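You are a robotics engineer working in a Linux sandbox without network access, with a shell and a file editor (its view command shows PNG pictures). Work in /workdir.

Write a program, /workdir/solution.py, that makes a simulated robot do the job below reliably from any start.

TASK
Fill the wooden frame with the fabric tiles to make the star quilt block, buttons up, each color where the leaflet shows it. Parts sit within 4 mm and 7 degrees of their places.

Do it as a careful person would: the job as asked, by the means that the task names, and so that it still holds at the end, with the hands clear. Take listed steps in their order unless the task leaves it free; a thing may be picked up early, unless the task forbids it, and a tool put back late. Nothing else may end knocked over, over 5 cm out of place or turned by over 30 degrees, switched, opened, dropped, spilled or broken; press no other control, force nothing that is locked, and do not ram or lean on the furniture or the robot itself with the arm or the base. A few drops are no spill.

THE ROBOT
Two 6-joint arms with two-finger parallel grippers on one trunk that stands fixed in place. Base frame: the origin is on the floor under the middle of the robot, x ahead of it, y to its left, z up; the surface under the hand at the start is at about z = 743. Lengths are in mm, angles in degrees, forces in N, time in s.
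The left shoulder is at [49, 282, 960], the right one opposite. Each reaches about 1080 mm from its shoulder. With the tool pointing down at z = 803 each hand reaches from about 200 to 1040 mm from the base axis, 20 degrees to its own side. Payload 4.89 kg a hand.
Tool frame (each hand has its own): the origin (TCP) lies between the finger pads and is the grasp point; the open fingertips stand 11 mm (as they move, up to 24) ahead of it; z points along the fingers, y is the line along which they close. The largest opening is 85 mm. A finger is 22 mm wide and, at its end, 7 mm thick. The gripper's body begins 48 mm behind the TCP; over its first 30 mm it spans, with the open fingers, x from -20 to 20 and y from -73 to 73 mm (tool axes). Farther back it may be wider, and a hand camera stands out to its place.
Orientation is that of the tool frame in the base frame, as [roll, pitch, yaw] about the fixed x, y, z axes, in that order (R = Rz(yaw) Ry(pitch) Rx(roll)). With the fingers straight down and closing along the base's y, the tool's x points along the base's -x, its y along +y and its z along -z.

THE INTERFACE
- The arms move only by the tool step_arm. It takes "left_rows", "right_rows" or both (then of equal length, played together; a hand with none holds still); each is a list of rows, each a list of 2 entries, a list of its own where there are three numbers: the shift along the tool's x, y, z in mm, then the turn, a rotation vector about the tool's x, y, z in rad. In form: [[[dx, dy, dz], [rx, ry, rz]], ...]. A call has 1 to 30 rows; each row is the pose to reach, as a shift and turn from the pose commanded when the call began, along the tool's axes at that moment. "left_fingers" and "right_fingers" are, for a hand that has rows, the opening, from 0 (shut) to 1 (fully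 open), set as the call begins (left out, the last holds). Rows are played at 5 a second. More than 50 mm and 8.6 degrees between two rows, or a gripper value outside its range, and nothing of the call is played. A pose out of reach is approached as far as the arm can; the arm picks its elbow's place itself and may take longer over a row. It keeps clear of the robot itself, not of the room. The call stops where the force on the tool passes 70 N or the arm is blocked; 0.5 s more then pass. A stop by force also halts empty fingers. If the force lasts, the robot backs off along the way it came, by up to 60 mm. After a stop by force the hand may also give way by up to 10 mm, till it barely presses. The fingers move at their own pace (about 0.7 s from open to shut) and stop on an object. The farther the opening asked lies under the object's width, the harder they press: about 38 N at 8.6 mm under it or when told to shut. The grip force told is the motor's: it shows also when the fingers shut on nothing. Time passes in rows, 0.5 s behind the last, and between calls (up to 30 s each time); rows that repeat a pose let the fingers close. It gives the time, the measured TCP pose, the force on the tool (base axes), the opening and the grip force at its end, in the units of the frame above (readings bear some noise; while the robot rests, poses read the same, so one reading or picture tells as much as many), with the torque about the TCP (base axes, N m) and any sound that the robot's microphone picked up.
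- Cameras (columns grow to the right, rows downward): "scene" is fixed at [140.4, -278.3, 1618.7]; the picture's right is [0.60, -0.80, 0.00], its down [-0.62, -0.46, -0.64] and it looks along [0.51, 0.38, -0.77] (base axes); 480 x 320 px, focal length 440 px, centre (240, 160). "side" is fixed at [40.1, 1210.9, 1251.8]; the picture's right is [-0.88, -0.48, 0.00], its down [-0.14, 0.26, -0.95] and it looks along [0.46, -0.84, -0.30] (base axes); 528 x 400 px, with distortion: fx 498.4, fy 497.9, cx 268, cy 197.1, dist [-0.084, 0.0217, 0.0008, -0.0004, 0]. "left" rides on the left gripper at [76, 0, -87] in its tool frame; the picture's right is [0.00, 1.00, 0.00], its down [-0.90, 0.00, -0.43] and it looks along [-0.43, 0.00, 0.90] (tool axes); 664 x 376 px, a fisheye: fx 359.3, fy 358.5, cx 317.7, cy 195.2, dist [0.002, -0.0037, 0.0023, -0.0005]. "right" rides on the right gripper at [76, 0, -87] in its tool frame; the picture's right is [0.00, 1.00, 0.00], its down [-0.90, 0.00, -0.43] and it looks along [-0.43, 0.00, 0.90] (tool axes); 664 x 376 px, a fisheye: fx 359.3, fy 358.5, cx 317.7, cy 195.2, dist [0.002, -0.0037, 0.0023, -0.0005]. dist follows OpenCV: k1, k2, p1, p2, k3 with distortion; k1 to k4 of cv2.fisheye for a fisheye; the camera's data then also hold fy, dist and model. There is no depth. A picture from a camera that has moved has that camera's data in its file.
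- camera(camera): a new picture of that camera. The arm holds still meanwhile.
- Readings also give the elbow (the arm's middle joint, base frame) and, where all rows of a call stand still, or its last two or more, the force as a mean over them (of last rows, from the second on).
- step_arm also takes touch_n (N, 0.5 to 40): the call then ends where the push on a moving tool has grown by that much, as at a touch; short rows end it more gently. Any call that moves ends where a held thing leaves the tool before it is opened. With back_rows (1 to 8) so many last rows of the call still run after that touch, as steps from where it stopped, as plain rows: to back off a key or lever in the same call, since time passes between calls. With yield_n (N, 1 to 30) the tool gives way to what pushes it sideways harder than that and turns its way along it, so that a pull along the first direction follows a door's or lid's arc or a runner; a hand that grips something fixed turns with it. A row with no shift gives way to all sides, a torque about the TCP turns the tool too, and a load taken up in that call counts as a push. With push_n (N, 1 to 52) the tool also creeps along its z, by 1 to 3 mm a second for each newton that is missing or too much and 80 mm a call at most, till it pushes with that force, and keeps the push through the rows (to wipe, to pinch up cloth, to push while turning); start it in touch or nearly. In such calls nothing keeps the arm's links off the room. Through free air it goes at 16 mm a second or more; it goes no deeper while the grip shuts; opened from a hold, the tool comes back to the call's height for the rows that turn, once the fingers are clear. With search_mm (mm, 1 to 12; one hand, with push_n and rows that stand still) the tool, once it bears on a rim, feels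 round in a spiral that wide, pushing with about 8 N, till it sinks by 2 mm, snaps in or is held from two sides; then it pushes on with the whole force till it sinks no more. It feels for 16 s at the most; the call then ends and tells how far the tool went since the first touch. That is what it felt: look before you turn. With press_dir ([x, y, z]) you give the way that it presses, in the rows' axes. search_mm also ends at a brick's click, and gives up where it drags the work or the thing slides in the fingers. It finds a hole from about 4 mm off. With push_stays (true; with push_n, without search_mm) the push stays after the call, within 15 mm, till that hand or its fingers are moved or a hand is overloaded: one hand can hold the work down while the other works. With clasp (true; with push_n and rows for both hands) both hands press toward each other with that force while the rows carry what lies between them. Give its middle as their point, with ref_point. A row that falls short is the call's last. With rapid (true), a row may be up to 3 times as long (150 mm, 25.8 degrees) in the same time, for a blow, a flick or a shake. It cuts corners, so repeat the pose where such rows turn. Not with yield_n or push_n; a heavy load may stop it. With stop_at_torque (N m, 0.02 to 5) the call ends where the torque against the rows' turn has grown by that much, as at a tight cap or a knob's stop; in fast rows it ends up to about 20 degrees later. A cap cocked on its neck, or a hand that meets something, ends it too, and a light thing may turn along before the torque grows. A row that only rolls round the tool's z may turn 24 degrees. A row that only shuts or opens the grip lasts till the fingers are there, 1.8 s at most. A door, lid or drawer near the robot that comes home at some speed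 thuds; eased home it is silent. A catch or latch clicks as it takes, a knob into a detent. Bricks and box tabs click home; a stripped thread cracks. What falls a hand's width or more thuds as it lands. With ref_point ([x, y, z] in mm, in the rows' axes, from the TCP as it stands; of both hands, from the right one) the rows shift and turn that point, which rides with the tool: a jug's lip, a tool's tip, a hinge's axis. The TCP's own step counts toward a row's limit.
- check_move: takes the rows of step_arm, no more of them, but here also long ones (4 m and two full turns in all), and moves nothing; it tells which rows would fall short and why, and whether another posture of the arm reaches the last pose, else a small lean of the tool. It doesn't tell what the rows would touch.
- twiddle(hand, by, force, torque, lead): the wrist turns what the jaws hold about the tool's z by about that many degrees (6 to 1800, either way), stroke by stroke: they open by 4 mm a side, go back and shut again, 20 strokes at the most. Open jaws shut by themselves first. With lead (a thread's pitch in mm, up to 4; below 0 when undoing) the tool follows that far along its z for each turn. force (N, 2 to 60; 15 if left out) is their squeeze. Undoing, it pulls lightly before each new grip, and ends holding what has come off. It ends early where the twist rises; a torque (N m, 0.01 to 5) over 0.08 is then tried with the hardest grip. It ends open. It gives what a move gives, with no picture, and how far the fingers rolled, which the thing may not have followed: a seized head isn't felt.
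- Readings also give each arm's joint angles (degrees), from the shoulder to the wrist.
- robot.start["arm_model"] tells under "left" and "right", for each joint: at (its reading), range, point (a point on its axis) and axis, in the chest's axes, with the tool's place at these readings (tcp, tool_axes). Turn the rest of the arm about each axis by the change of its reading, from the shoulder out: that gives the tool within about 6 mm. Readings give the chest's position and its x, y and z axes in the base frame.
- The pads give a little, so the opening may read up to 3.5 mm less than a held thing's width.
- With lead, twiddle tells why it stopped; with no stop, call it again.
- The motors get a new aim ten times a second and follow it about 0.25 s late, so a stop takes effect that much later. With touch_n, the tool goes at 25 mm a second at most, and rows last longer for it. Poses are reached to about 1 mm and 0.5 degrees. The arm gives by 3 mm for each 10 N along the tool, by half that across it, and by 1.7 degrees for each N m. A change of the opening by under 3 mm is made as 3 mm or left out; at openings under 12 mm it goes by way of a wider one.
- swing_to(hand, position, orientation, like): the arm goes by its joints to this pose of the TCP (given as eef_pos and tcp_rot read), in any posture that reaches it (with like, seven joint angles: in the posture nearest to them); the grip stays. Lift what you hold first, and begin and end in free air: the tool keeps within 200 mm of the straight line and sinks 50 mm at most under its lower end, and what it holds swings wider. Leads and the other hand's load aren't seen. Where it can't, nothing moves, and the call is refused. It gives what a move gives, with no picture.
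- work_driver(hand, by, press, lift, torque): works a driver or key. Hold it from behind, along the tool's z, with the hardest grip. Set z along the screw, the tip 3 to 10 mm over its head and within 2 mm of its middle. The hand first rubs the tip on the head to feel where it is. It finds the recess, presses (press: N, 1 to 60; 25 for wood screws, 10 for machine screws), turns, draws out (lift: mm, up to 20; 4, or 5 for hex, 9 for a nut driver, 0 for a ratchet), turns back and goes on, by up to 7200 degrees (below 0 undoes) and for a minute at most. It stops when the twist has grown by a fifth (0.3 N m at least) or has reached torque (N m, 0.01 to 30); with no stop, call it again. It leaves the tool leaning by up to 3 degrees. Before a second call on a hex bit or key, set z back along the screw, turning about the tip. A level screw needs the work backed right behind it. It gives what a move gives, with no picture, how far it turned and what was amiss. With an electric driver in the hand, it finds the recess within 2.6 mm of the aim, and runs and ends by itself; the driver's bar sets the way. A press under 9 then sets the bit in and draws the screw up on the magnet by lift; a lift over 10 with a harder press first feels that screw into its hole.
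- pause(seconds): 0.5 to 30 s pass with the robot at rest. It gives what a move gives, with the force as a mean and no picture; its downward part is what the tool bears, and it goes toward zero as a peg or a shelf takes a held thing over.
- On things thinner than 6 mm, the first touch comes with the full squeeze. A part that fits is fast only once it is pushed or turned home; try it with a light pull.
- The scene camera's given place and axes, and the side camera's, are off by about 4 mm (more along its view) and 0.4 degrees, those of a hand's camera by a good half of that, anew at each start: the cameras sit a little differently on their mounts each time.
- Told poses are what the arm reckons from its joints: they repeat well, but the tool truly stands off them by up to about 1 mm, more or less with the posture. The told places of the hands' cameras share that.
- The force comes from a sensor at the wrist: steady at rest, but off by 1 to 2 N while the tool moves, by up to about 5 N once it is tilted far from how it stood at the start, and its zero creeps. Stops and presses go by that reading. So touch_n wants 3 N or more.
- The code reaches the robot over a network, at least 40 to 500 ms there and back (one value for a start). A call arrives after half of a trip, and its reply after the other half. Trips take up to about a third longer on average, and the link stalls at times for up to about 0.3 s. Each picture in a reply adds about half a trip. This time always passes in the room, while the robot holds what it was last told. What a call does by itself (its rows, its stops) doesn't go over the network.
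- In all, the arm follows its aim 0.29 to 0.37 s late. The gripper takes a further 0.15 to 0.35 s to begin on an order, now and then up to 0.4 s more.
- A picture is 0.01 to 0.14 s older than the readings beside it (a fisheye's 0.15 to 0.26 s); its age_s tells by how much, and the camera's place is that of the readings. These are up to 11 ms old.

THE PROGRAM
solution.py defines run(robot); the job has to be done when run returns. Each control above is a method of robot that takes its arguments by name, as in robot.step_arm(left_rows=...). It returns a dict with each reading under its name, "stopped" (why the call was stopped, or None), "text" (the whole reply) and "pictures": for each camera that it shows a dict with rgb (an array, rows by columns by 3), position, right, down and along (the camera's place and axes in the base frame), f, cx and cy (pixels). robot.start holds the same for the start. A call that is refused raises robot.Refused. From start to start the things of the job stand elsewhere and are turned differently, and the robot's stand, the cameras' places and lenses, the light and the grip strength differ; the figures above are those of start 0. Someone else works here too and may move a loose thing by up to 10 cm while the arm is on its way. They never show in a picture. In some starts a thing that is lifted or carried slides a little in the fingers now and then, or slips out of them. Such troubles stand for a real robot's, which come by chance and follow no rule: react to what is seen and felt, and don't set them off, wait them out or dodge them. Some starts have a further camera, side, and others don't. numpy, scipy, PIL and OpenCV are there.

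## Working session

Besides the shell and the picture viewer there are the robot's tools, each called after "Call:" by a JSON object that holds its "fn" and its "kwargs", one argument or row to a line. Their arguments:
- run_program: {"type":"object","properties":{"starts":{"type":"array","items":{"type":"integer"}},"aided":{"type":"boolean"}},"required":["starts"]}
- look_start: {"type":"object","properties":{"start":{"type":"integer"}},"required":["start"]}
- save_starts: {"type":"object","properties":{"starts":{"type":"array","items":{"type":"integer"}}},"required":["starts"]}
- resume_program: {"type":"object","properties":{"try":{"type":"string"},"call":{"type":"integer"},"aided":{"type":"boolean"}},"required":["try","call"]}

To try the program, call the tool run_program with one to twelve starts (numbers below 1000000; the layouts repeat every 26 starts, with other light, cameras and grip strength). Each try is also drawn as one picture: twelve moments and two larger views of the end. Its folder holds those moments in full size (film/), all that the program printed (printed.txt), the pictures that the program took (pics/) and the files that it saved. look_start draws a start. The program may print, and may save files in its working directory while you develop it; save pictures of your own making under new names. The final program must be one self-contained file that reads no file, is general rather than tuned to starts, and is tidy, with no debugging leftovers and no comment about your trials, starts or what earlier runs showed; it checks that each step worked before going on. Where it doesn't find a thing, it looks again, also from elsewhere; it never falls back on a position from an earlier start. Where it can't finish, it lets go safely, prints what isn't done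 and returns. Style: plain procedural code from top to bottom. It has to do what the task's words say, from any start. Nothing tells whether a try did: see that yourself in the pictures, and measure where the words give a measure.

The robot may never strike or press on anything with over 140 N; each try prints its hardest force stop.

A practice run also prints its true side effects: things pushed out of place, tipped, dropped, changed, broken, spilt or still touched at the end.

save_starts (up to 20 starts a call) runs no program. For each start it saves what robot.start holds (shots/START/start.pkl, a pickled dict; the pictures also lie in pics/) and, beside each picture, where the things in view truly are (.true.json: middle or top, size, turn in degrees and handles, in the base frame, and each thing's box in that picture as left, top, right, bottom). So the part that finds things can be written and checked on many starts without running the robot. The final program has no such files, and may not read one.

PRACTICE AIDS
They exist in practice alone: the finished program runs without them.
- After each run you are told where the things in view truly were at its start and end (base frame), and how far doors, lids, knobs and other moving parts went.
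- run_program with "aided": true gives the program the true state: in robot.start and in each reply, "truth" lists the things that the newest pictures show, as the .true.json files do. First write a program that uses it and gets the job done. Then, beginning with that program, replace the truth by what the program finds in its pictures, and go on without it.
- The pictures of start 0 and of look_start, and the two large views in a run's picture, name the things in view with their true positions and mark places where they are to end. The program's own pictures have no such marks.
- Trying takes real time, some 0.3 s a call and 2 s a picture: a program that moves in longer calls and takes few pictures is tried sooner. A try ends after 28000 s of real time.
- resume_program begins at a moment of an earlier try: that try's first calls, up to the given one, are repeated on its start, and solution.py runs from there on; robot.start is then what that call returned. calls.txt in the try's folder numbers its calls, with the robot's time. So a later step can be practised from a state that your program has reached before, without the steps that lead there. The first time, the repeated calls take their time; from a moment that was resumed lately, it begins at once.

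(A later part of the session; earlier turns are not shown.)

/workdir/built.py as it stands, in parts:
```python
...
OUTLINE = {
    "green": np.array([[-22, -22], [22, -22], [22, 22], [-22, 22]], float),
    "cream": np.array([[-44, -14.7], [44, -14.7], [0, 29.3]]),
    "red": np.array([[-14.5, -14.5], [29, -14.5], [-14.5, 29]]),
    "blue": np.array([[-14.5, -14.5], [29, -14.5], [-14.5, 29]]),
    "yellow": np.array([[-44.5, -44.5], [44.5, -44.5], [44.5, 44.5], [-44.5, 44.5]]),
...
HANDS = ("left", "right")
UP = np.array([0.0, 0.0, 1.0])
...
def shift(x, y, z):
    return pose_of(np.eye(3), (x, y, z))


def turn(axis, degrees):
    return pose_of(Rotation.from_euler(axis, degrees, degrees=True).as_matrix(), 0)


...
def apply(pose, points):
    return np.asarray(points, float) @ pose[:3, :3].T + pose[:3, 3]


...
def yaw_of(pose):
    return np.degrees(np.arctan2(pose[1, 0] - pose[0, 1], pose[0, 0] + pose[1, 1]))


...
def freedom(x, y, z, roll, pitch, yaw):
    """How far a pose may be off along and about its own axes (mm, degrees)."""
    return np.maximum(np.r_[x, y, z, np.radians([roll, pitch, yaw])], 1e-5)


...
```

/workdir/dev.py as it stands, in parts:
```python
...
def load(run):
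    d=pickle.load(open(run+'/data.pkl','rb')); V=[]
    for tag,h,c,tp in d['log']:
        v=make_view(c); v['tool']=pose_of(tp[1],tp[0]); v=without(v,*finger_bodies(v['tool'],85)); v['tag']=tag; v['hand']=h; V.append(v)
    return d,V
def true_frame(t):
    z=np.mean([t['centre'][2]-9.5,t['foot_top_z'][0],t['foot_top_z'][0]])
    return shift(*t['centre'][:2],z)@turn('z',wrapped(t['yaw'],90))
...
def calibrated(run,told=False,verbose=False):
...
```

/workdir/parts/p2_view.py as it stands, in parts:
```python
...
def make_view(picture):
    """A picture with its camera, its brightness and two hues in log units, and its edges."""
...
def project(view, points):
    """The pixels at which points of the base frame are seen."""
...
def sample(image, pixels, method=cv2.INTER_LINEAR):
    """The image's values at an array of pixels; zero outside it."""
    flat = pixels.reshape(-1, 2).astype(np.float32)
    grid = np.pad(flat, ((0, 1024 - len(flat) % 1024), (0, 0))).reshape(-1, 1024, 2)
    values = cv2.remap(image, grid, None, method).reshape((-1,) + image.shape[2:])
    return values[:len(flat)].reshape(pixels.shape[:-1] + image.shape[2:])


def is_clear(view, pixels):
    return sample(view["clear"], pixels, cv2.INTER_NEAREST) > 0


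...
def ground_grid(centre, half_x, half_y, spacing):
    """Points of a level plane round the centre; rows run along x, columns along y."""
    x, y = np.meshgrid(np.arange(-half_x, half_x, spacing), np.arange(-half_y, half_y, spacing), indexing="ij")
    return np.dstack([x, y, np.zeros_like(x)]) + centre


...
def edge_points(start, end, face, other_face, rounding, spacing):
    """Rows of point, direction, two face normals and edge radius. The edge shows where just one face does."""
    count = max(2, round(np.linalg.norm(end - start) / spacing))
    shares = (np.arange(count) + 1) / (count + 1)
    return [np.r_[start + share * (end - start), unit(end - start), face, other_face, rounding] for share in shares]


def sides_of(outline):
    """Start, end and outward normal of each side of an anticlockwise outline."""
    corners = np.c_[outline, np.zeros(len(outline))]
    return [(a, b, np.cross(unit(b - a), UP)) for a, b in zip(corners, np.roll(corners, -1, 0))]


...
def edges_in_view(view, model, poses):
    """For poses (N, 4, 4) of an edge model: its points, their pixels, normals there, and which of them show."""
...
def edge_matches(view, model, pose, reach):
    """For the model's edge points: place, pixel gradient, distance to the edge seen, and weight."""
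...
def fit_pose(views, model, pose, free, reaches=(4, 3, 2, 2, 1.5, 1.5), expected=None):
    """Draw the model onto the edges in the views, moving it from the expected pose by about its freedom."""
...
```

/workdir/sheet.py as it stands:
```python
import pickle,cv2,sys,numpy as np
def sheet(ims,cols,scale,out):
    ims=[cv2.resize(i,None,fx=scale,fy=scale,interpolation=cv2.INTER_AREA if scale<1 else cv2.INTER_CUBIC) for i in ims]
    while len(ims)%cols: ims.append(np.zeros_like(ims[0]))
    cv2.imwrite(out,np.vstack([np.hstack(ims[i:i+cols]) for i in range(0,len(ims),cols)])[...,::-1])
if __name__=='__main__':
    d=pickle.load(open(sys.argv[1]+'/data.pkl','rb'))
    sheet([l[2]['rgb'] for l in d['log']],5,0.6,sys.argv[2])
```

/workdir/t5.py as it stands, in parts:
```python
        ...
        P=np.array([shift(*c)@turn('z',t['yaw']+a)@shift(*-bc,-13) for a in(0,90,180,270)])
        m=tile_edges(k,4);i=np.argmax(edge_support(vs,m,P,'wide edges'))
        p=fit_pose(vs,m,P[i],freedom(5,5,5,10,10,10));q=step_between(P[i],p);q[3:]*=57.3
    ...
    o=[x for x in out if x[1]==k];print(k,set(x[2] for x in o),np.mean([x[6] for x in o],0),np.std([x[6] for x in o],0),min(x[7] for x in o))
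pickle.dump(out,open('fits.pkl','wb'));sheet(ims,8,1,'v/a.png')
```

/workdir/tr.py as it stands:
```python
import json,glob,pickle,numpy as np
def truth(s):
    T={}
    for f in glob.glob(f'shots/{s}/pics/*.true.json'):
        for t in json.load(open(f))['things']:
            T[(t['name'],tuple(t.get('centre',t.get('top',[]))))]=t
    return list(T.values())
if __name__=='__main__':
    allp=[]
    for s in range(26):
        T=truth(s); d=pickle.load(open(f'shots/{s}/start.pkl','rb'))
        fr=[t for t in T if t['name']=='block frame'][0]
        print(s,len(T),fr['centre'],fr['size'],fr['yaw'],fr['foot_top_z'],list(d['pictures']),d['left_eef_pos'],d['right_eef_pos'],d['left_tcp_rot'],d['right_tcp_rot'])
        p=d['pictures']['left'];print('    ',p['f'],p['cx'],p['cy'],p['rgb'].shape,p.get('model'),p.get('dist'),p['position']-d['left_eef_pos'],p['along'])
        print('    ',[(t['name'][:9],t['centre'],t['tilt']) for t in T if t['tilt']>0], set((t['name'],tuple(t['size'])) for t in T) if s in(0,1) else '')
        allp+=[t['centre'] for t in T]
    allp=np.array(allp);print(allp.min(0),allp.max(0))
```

View /workdir/v/a.png

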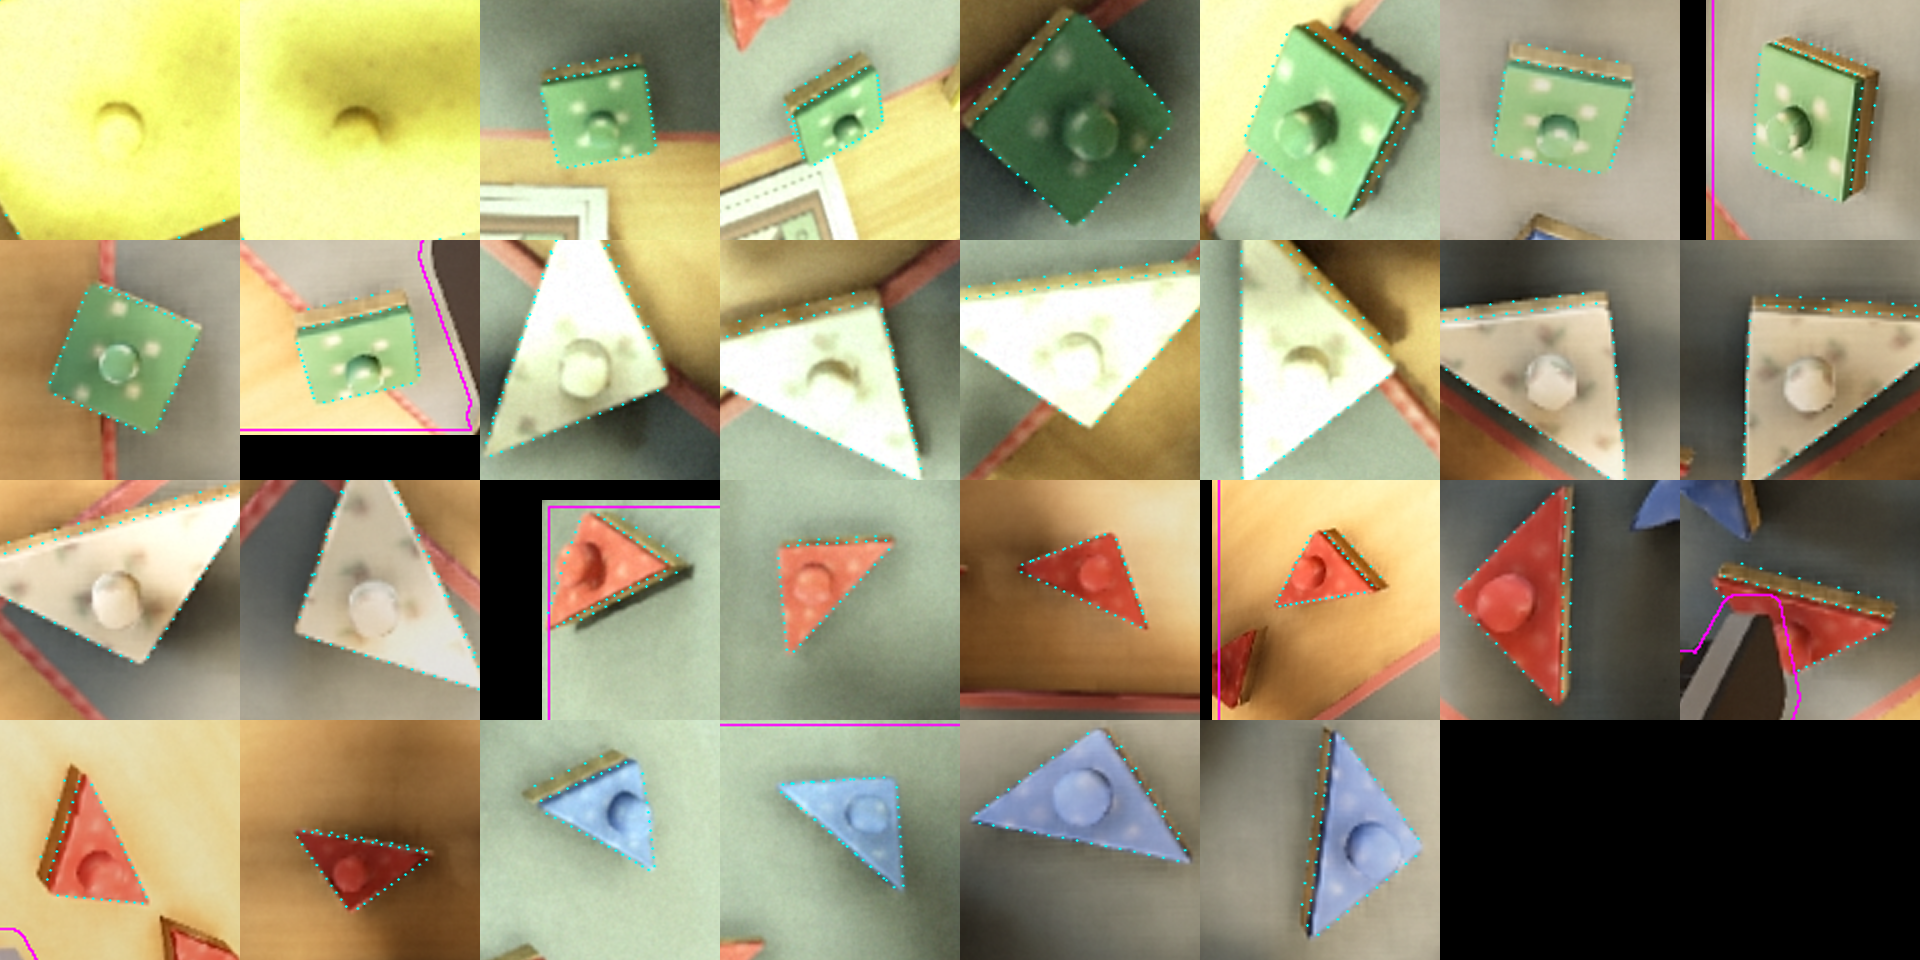

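```bash
cd /workdir; sed -i 's/def calibrated(run,told=True/def calibrated(run,told=False/' dev.py; python3 t5.py; cat > t6.py <<'E'
from dev import *
out=pickle.load(open('fits.pkl','rb'))
def model(k,D):
    rows=[];ty=[]
    for a,b,o in sides_of(OUTLINE[k]):
        for t,(off,z,f2,r) in enumerate(((D[0],D[1],UP,D[2]),(D[3],D[4],0*UP,0),(D[5],D[6],-UP,0))):
            e=edge_points(a+off*o+z*UP,b+off*o+z*UP,o,f2,r,4);rows+=e;ty+=[t]*len(e)
    return np.array(rows),np.array(ty)
items=[];cols=[];avg={}
for run in sorted(set(o[0] for o in out)):
    d,V,fr=calibrated(run)
    for v in V: v.pop('edges');v.pop('wide edges')
    wb={}
    for h in HANDS:
        ring=apply(fr[h],[(x,s*122,0) for x in range(-100,100,10) for s in(1,-1)]+[(-122,x,0) for x in range(-100,100,10)])
        c=np.concatenate([sample(v['picture']['rgb'],project(v,ring))[is_clear(v,project(v,ring))] for v in V if v['hand']==h and v['tag']=='frame']).astype(float)
        l=np.log(c+10);wb[h]=np.median(l-l.mean(1,keepdims=True),0);print(run,h,wb[h])
    def ab(v,P):
        px=project(v,P);ok=is_clear(v,px)
        l=np.log(sample(v['picture']['rgb'],px)[ok]+10.)-wb[v['hand']];return np.c_[l[:,0]-l[:,1],(l[:,0]+l[:,1])/2-l[:,2]]
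    for o in out:
        if o[0]==run:
            vs=[V[j] for j in o[4]];p=o[5];z=fr[o[3]][2,3];z-=10*(p[2,3]<z-5)
            items.append([o[1],vs,shift(p[0,3],p[1,3],z)@turn('z',yaw_of(p))])
            for v in vs:
                cols.append((o[1],ab(v,apply(p,np.c_[OUTLINE[o[1]]*.6,np.full(len(OUTLINE[o[1]]),14)]))))
                g=ground_grid(np.array([0,0,22.]),16,16,.1); e=sample(v['tone'],project(v,apply(p,g)))
                gg=np.linalg.norm(np.dstack(np.gradient(e,axis=(0,1))),axis=2);avg[o[1]]=avg.get(o[1],0)+np.minimum(gg,.012)
    for v in V:
        if v['tag']=='survey':
            f=fr[v['hand']]
            cols.append(('table',ab(v,apply(f,[(-270,y,-10) for y in range(-400,400,40)]))))
            cols.append(('frame',ab(v,apply(f,[(-98,y,19) for y in range(-90,90,40)]))))
            cols.append(('mat',ab(v,apply(f,[(x,s*125,0) for x in range(-90,90,30) for s in(1,-1)]))))
im=np.full((900,1000,3),255,np.uint8);C={'yellow':(0,200,220),'green':(0,160,0),'cream':(200,0,200),'red':(0,0,255),'table':(255,200,100),'frame':(0,70,140),'mat':(0,0,0)}
for k in np.arange(-1,2.1,.25): cv2.line(im,(int(400+k*300),0),(int(400+k*300),900),(220,)*3);cv2.line(im,(0,int(600-k*300)),(1000,int(600-k*300)),(220,)*3)
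for k,ab in cols:
    for a,b in ab: cv2.circle(im,(int(400+a*300),int(600-b*300)),1,C[k],-1)
A=[cv2.cvtColor(cv2.normalize(a,None,0,255,cv2.NORM_MINMAX).astype(np.uint8),cv2.COLOR_GRAY2BGR) for a in avg.values()]
for a in A: cv2.circle(a,(160,160),70,(0,0,255));cv2.circle(a,(160,160),1,(0,0,255))
cv2.imwrite('v/a.png',np.hstack([im,np.pad(np.vstack([np.hstack(A[:2]),np.hstack(A[2:])]),((0,260),(0,0),(0,0)))]))
for k in('yellow','green','cream','red'):
    D=np.array([-1.2,13.1,1.2,0,9.5,0,0]);D0=D.copy()
    for it in range(12):
        H=np.eye(7)*np.array([1,1,1e6,1,1,1,1]);b=H@(D0-D);M,ty=model(k,D);R=[[],[],[]]
        for s in items:
            if s[0]!=k: continue
            s[2]=p=fit_pose(s[1],M,s[2],freedom(2,2,0,0,0,3),(2,))
            for v in s[1]:
                P,g,m,w=edge_matches(v,M,p,2);sh=edges_in_view(v,M,p[None])[3][0];t=ty[sh]
                go=((g@p[:3,:3])*M[sh,6:9]).sum(1);J=np.c_[go*(t==0),g[:,2]*(t==0),0*m,go*(t==1),g[:,2]*(t==1),go*(t==2),g[:,2]*(t==2)]
                H+=J.T@(J*w[:,None]);b+=J.T@(w*m)
                for i in range(3): R[i]+=list(abs(m[t==i]))
        D+=np.linalg.solve(H,b)
    print(k,D,np.array([np.median(r) for r in R]))
E
python3 t6.py
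```

```text
yellow {np.int64(0), np.int64(1)} [ 0.14  0.22  1.07  0.08 -0.29  0.12] [0.63 0.52 0.55 1.13 0.42 0.46] 0.7457889034608751
green {np.int64(0), np.int64(1), np.int64(2), np.int64(3)} [-0.06  0.03  0.52 -0.4   0.02  0.03] [0.52 0.61 0.57 1.21 0.53 0.58] 0.6692124948821576
cream {np.int64(2)} [-0.15 -0.08  1.26  0.33 -0.12  0.03] [0.55 0.57 0.67 1.66 0.81 0.33] 0.7757198849351866
red {np.int64(0)} [-0.03 -0.21  0.54 -0.15  0.02  0.04] [0.46 0.45 0.54 1.1  0.97 0.45] 0.6737014199396162
runs/005_start1 left [ 0.09 -0.01 -0.07]
runs/005_start1 right [ 0.04 -0.01 -0.04]
runs/005_start15 left [ 0.05  0.03 -0.08]
runs/005_start15 right [-0.    0.01 -0.01]
runs/005_start22 left [ 0.04  0.01 -0.05]
runs/005_start22 right [ 0.05  0.03 -0.09]
runs/005_start3 left [ 0.05  0.07 -0.12]
runs/005_start3 right [ 0.1   0.04 -0.14]
runs/005_start6 left [ 0.08  0.02 -0.1 ]
runs/005_start6 right [ 0.06 -0.   -0.07]
runs/005_start7 left [ 0.    0.08 -0.08]
runs/005_start7 right [ 0.09  0.03 -0.12]
yellow [-1.05 13.71  1.2  -0.76 10.   -0.2   0.69] [0.22 0.67 0.35]
green [-1.2  13.54  1.2  -0.79  9.26 -0.16  0.58] [0.3  0.36 0.3 ]
cream [-1.12 13.96  1.2   0.28 13.76 -0.23  0.65] [0.27 0.37 0.32]
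red [-1.17 13.47  1.2  -0.29 10.   -0.34  0.57] [0.33 0.42 0.34]
```

View /workdir/v/a.png

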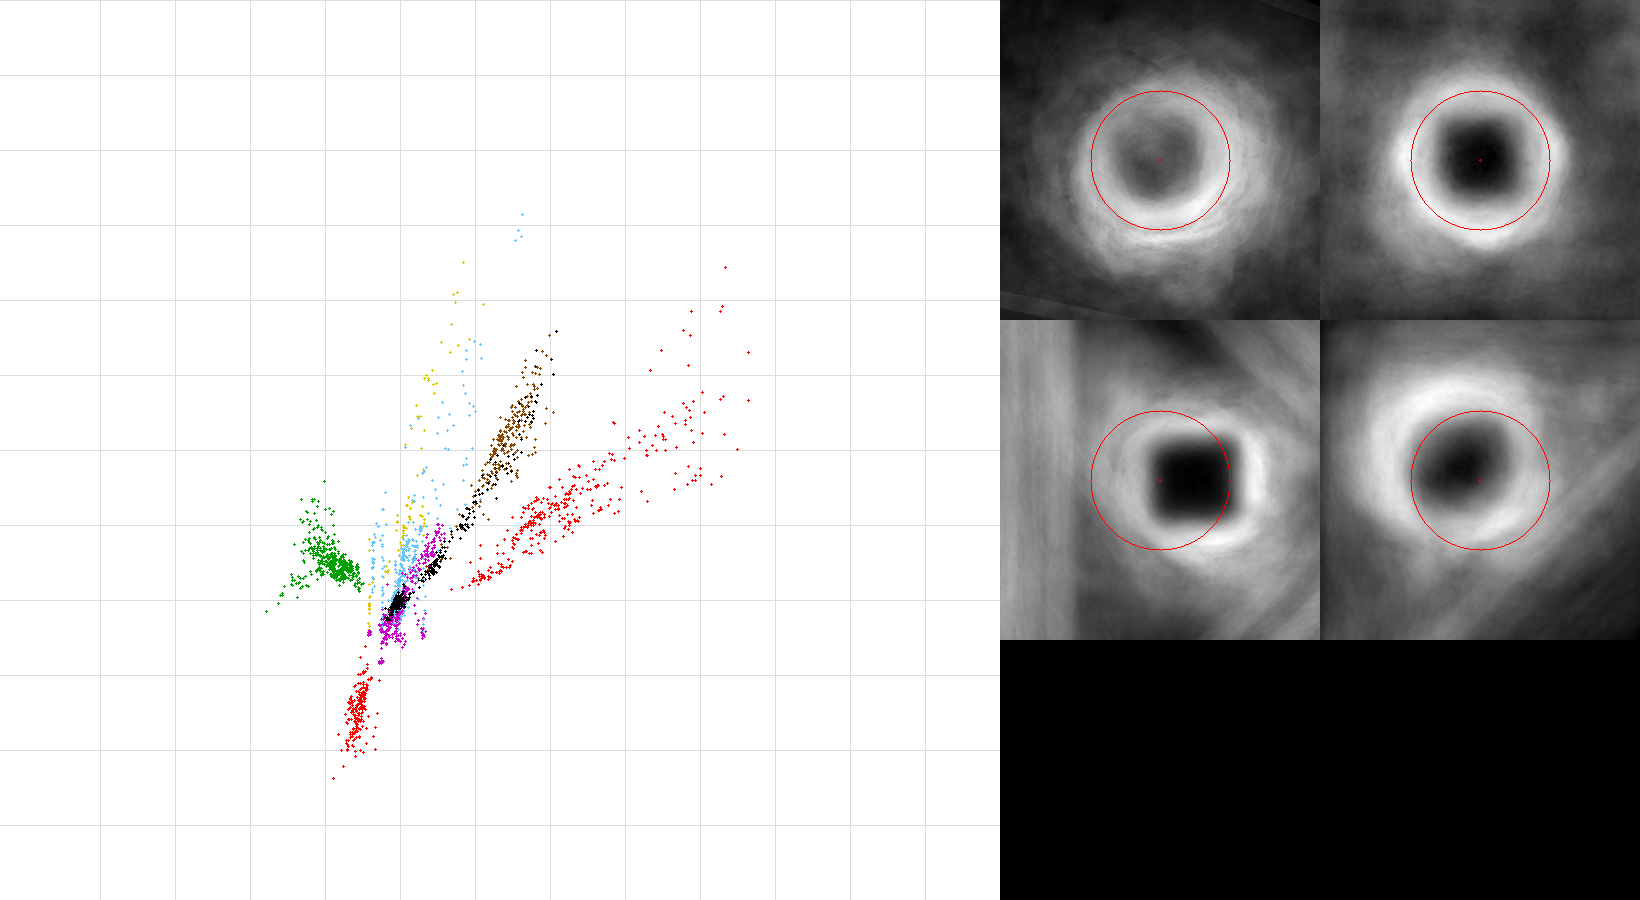

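```bash
cd /workdir; cat > t7.py <<'E'
from dev import *
from tr import truth
ims=[]
for s in range(0,26,1):
    d=pickle.load(open(f'shots/{s}/start.pkl','rb'));F=true_frame([t for t in truth(s) if t['name']=='block frame'][0])
    v=make_view(d['pictures']['scene']);g=apply(F,ground_grid(np.array([0,80,-10.]),400,640,4))
    im=sample(v['picture']['rgb'],project(v,g))[::-1,::-1].copy()
    for x in(170,):cv2.line(im,(0,100-x//4),(320,100-x//4),(0,0,255))
    for y in(-200,200,400):cv2.line(im,((720-y)//4,0),((720-y)//4,200),(0,0,255))
    ims.append(im)
sheet(ims,6,1,'v/a.png')
# leaflet plane by multi-view agreement
from scipy.optimize import minimize
ims=[]
for run in sorted(glob.glob('runs/005_*')):
    d,V,fr=calibrated(run);F=fr['right']
    vs=[v for v in V if v['hand']=='right']
    def plane(q): return F@shift(q[0],0,-10)@turn('z',q[1])@turn('y',-q[2])
    G=ground_grid(np.array([70,-60,0.]),55,120,2)
    vs=[v for v in vs if is_clear(v,project(v,apply(plane([170,0,60]),G))).mean()>.2]
    def cost(q,sg):
        P=apply(plane(q),G);A=[];W=[]
        for v in vs:
            px=project(v,P);A.append(cv2.GaussianBlur(sample(v['tone'],px)[...,1:],(0,0),sg));W.append(is_clear(v,px))
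        A=np.array(A);W=np.array(W)[...,None];m=(A*W).sum(0)/np.maximum(W.sum(0),1);return ((A-m)**2*W).sum()/W.sum()/m.var()
    q=min(([x,y,t] for x in range(150,220,8) for y in(-8,-4,0,4,8) for t in(55,62,70)),key=lambda q:cost(q,2))
    q=minimize(cost,q,args=(.7,),method='Nelder-Mead').x;print(run,q)
    v=vs[-1];ims.append(sample(v['picture']['rgb'],project(v,apply(plane(q),ground_grid(np.array([140,0,0.]),160,250,1))))[::-1,::-1])
sheet(ims,3,1.3,'v/b.png')
E
python3 t7.py
```

```text
runs/005_start1 [162.86   0.    60.21]
runs/005_start15 [172.29   0.    59.54]
runs/005_start22 [173.04   0.    59.81]
runs/005_start3 [173.22   0.    60.77]
runs/005_start6 [172.89   0.    60.28]
runs/005_start7 [172.77   0.    59.9 ]
```

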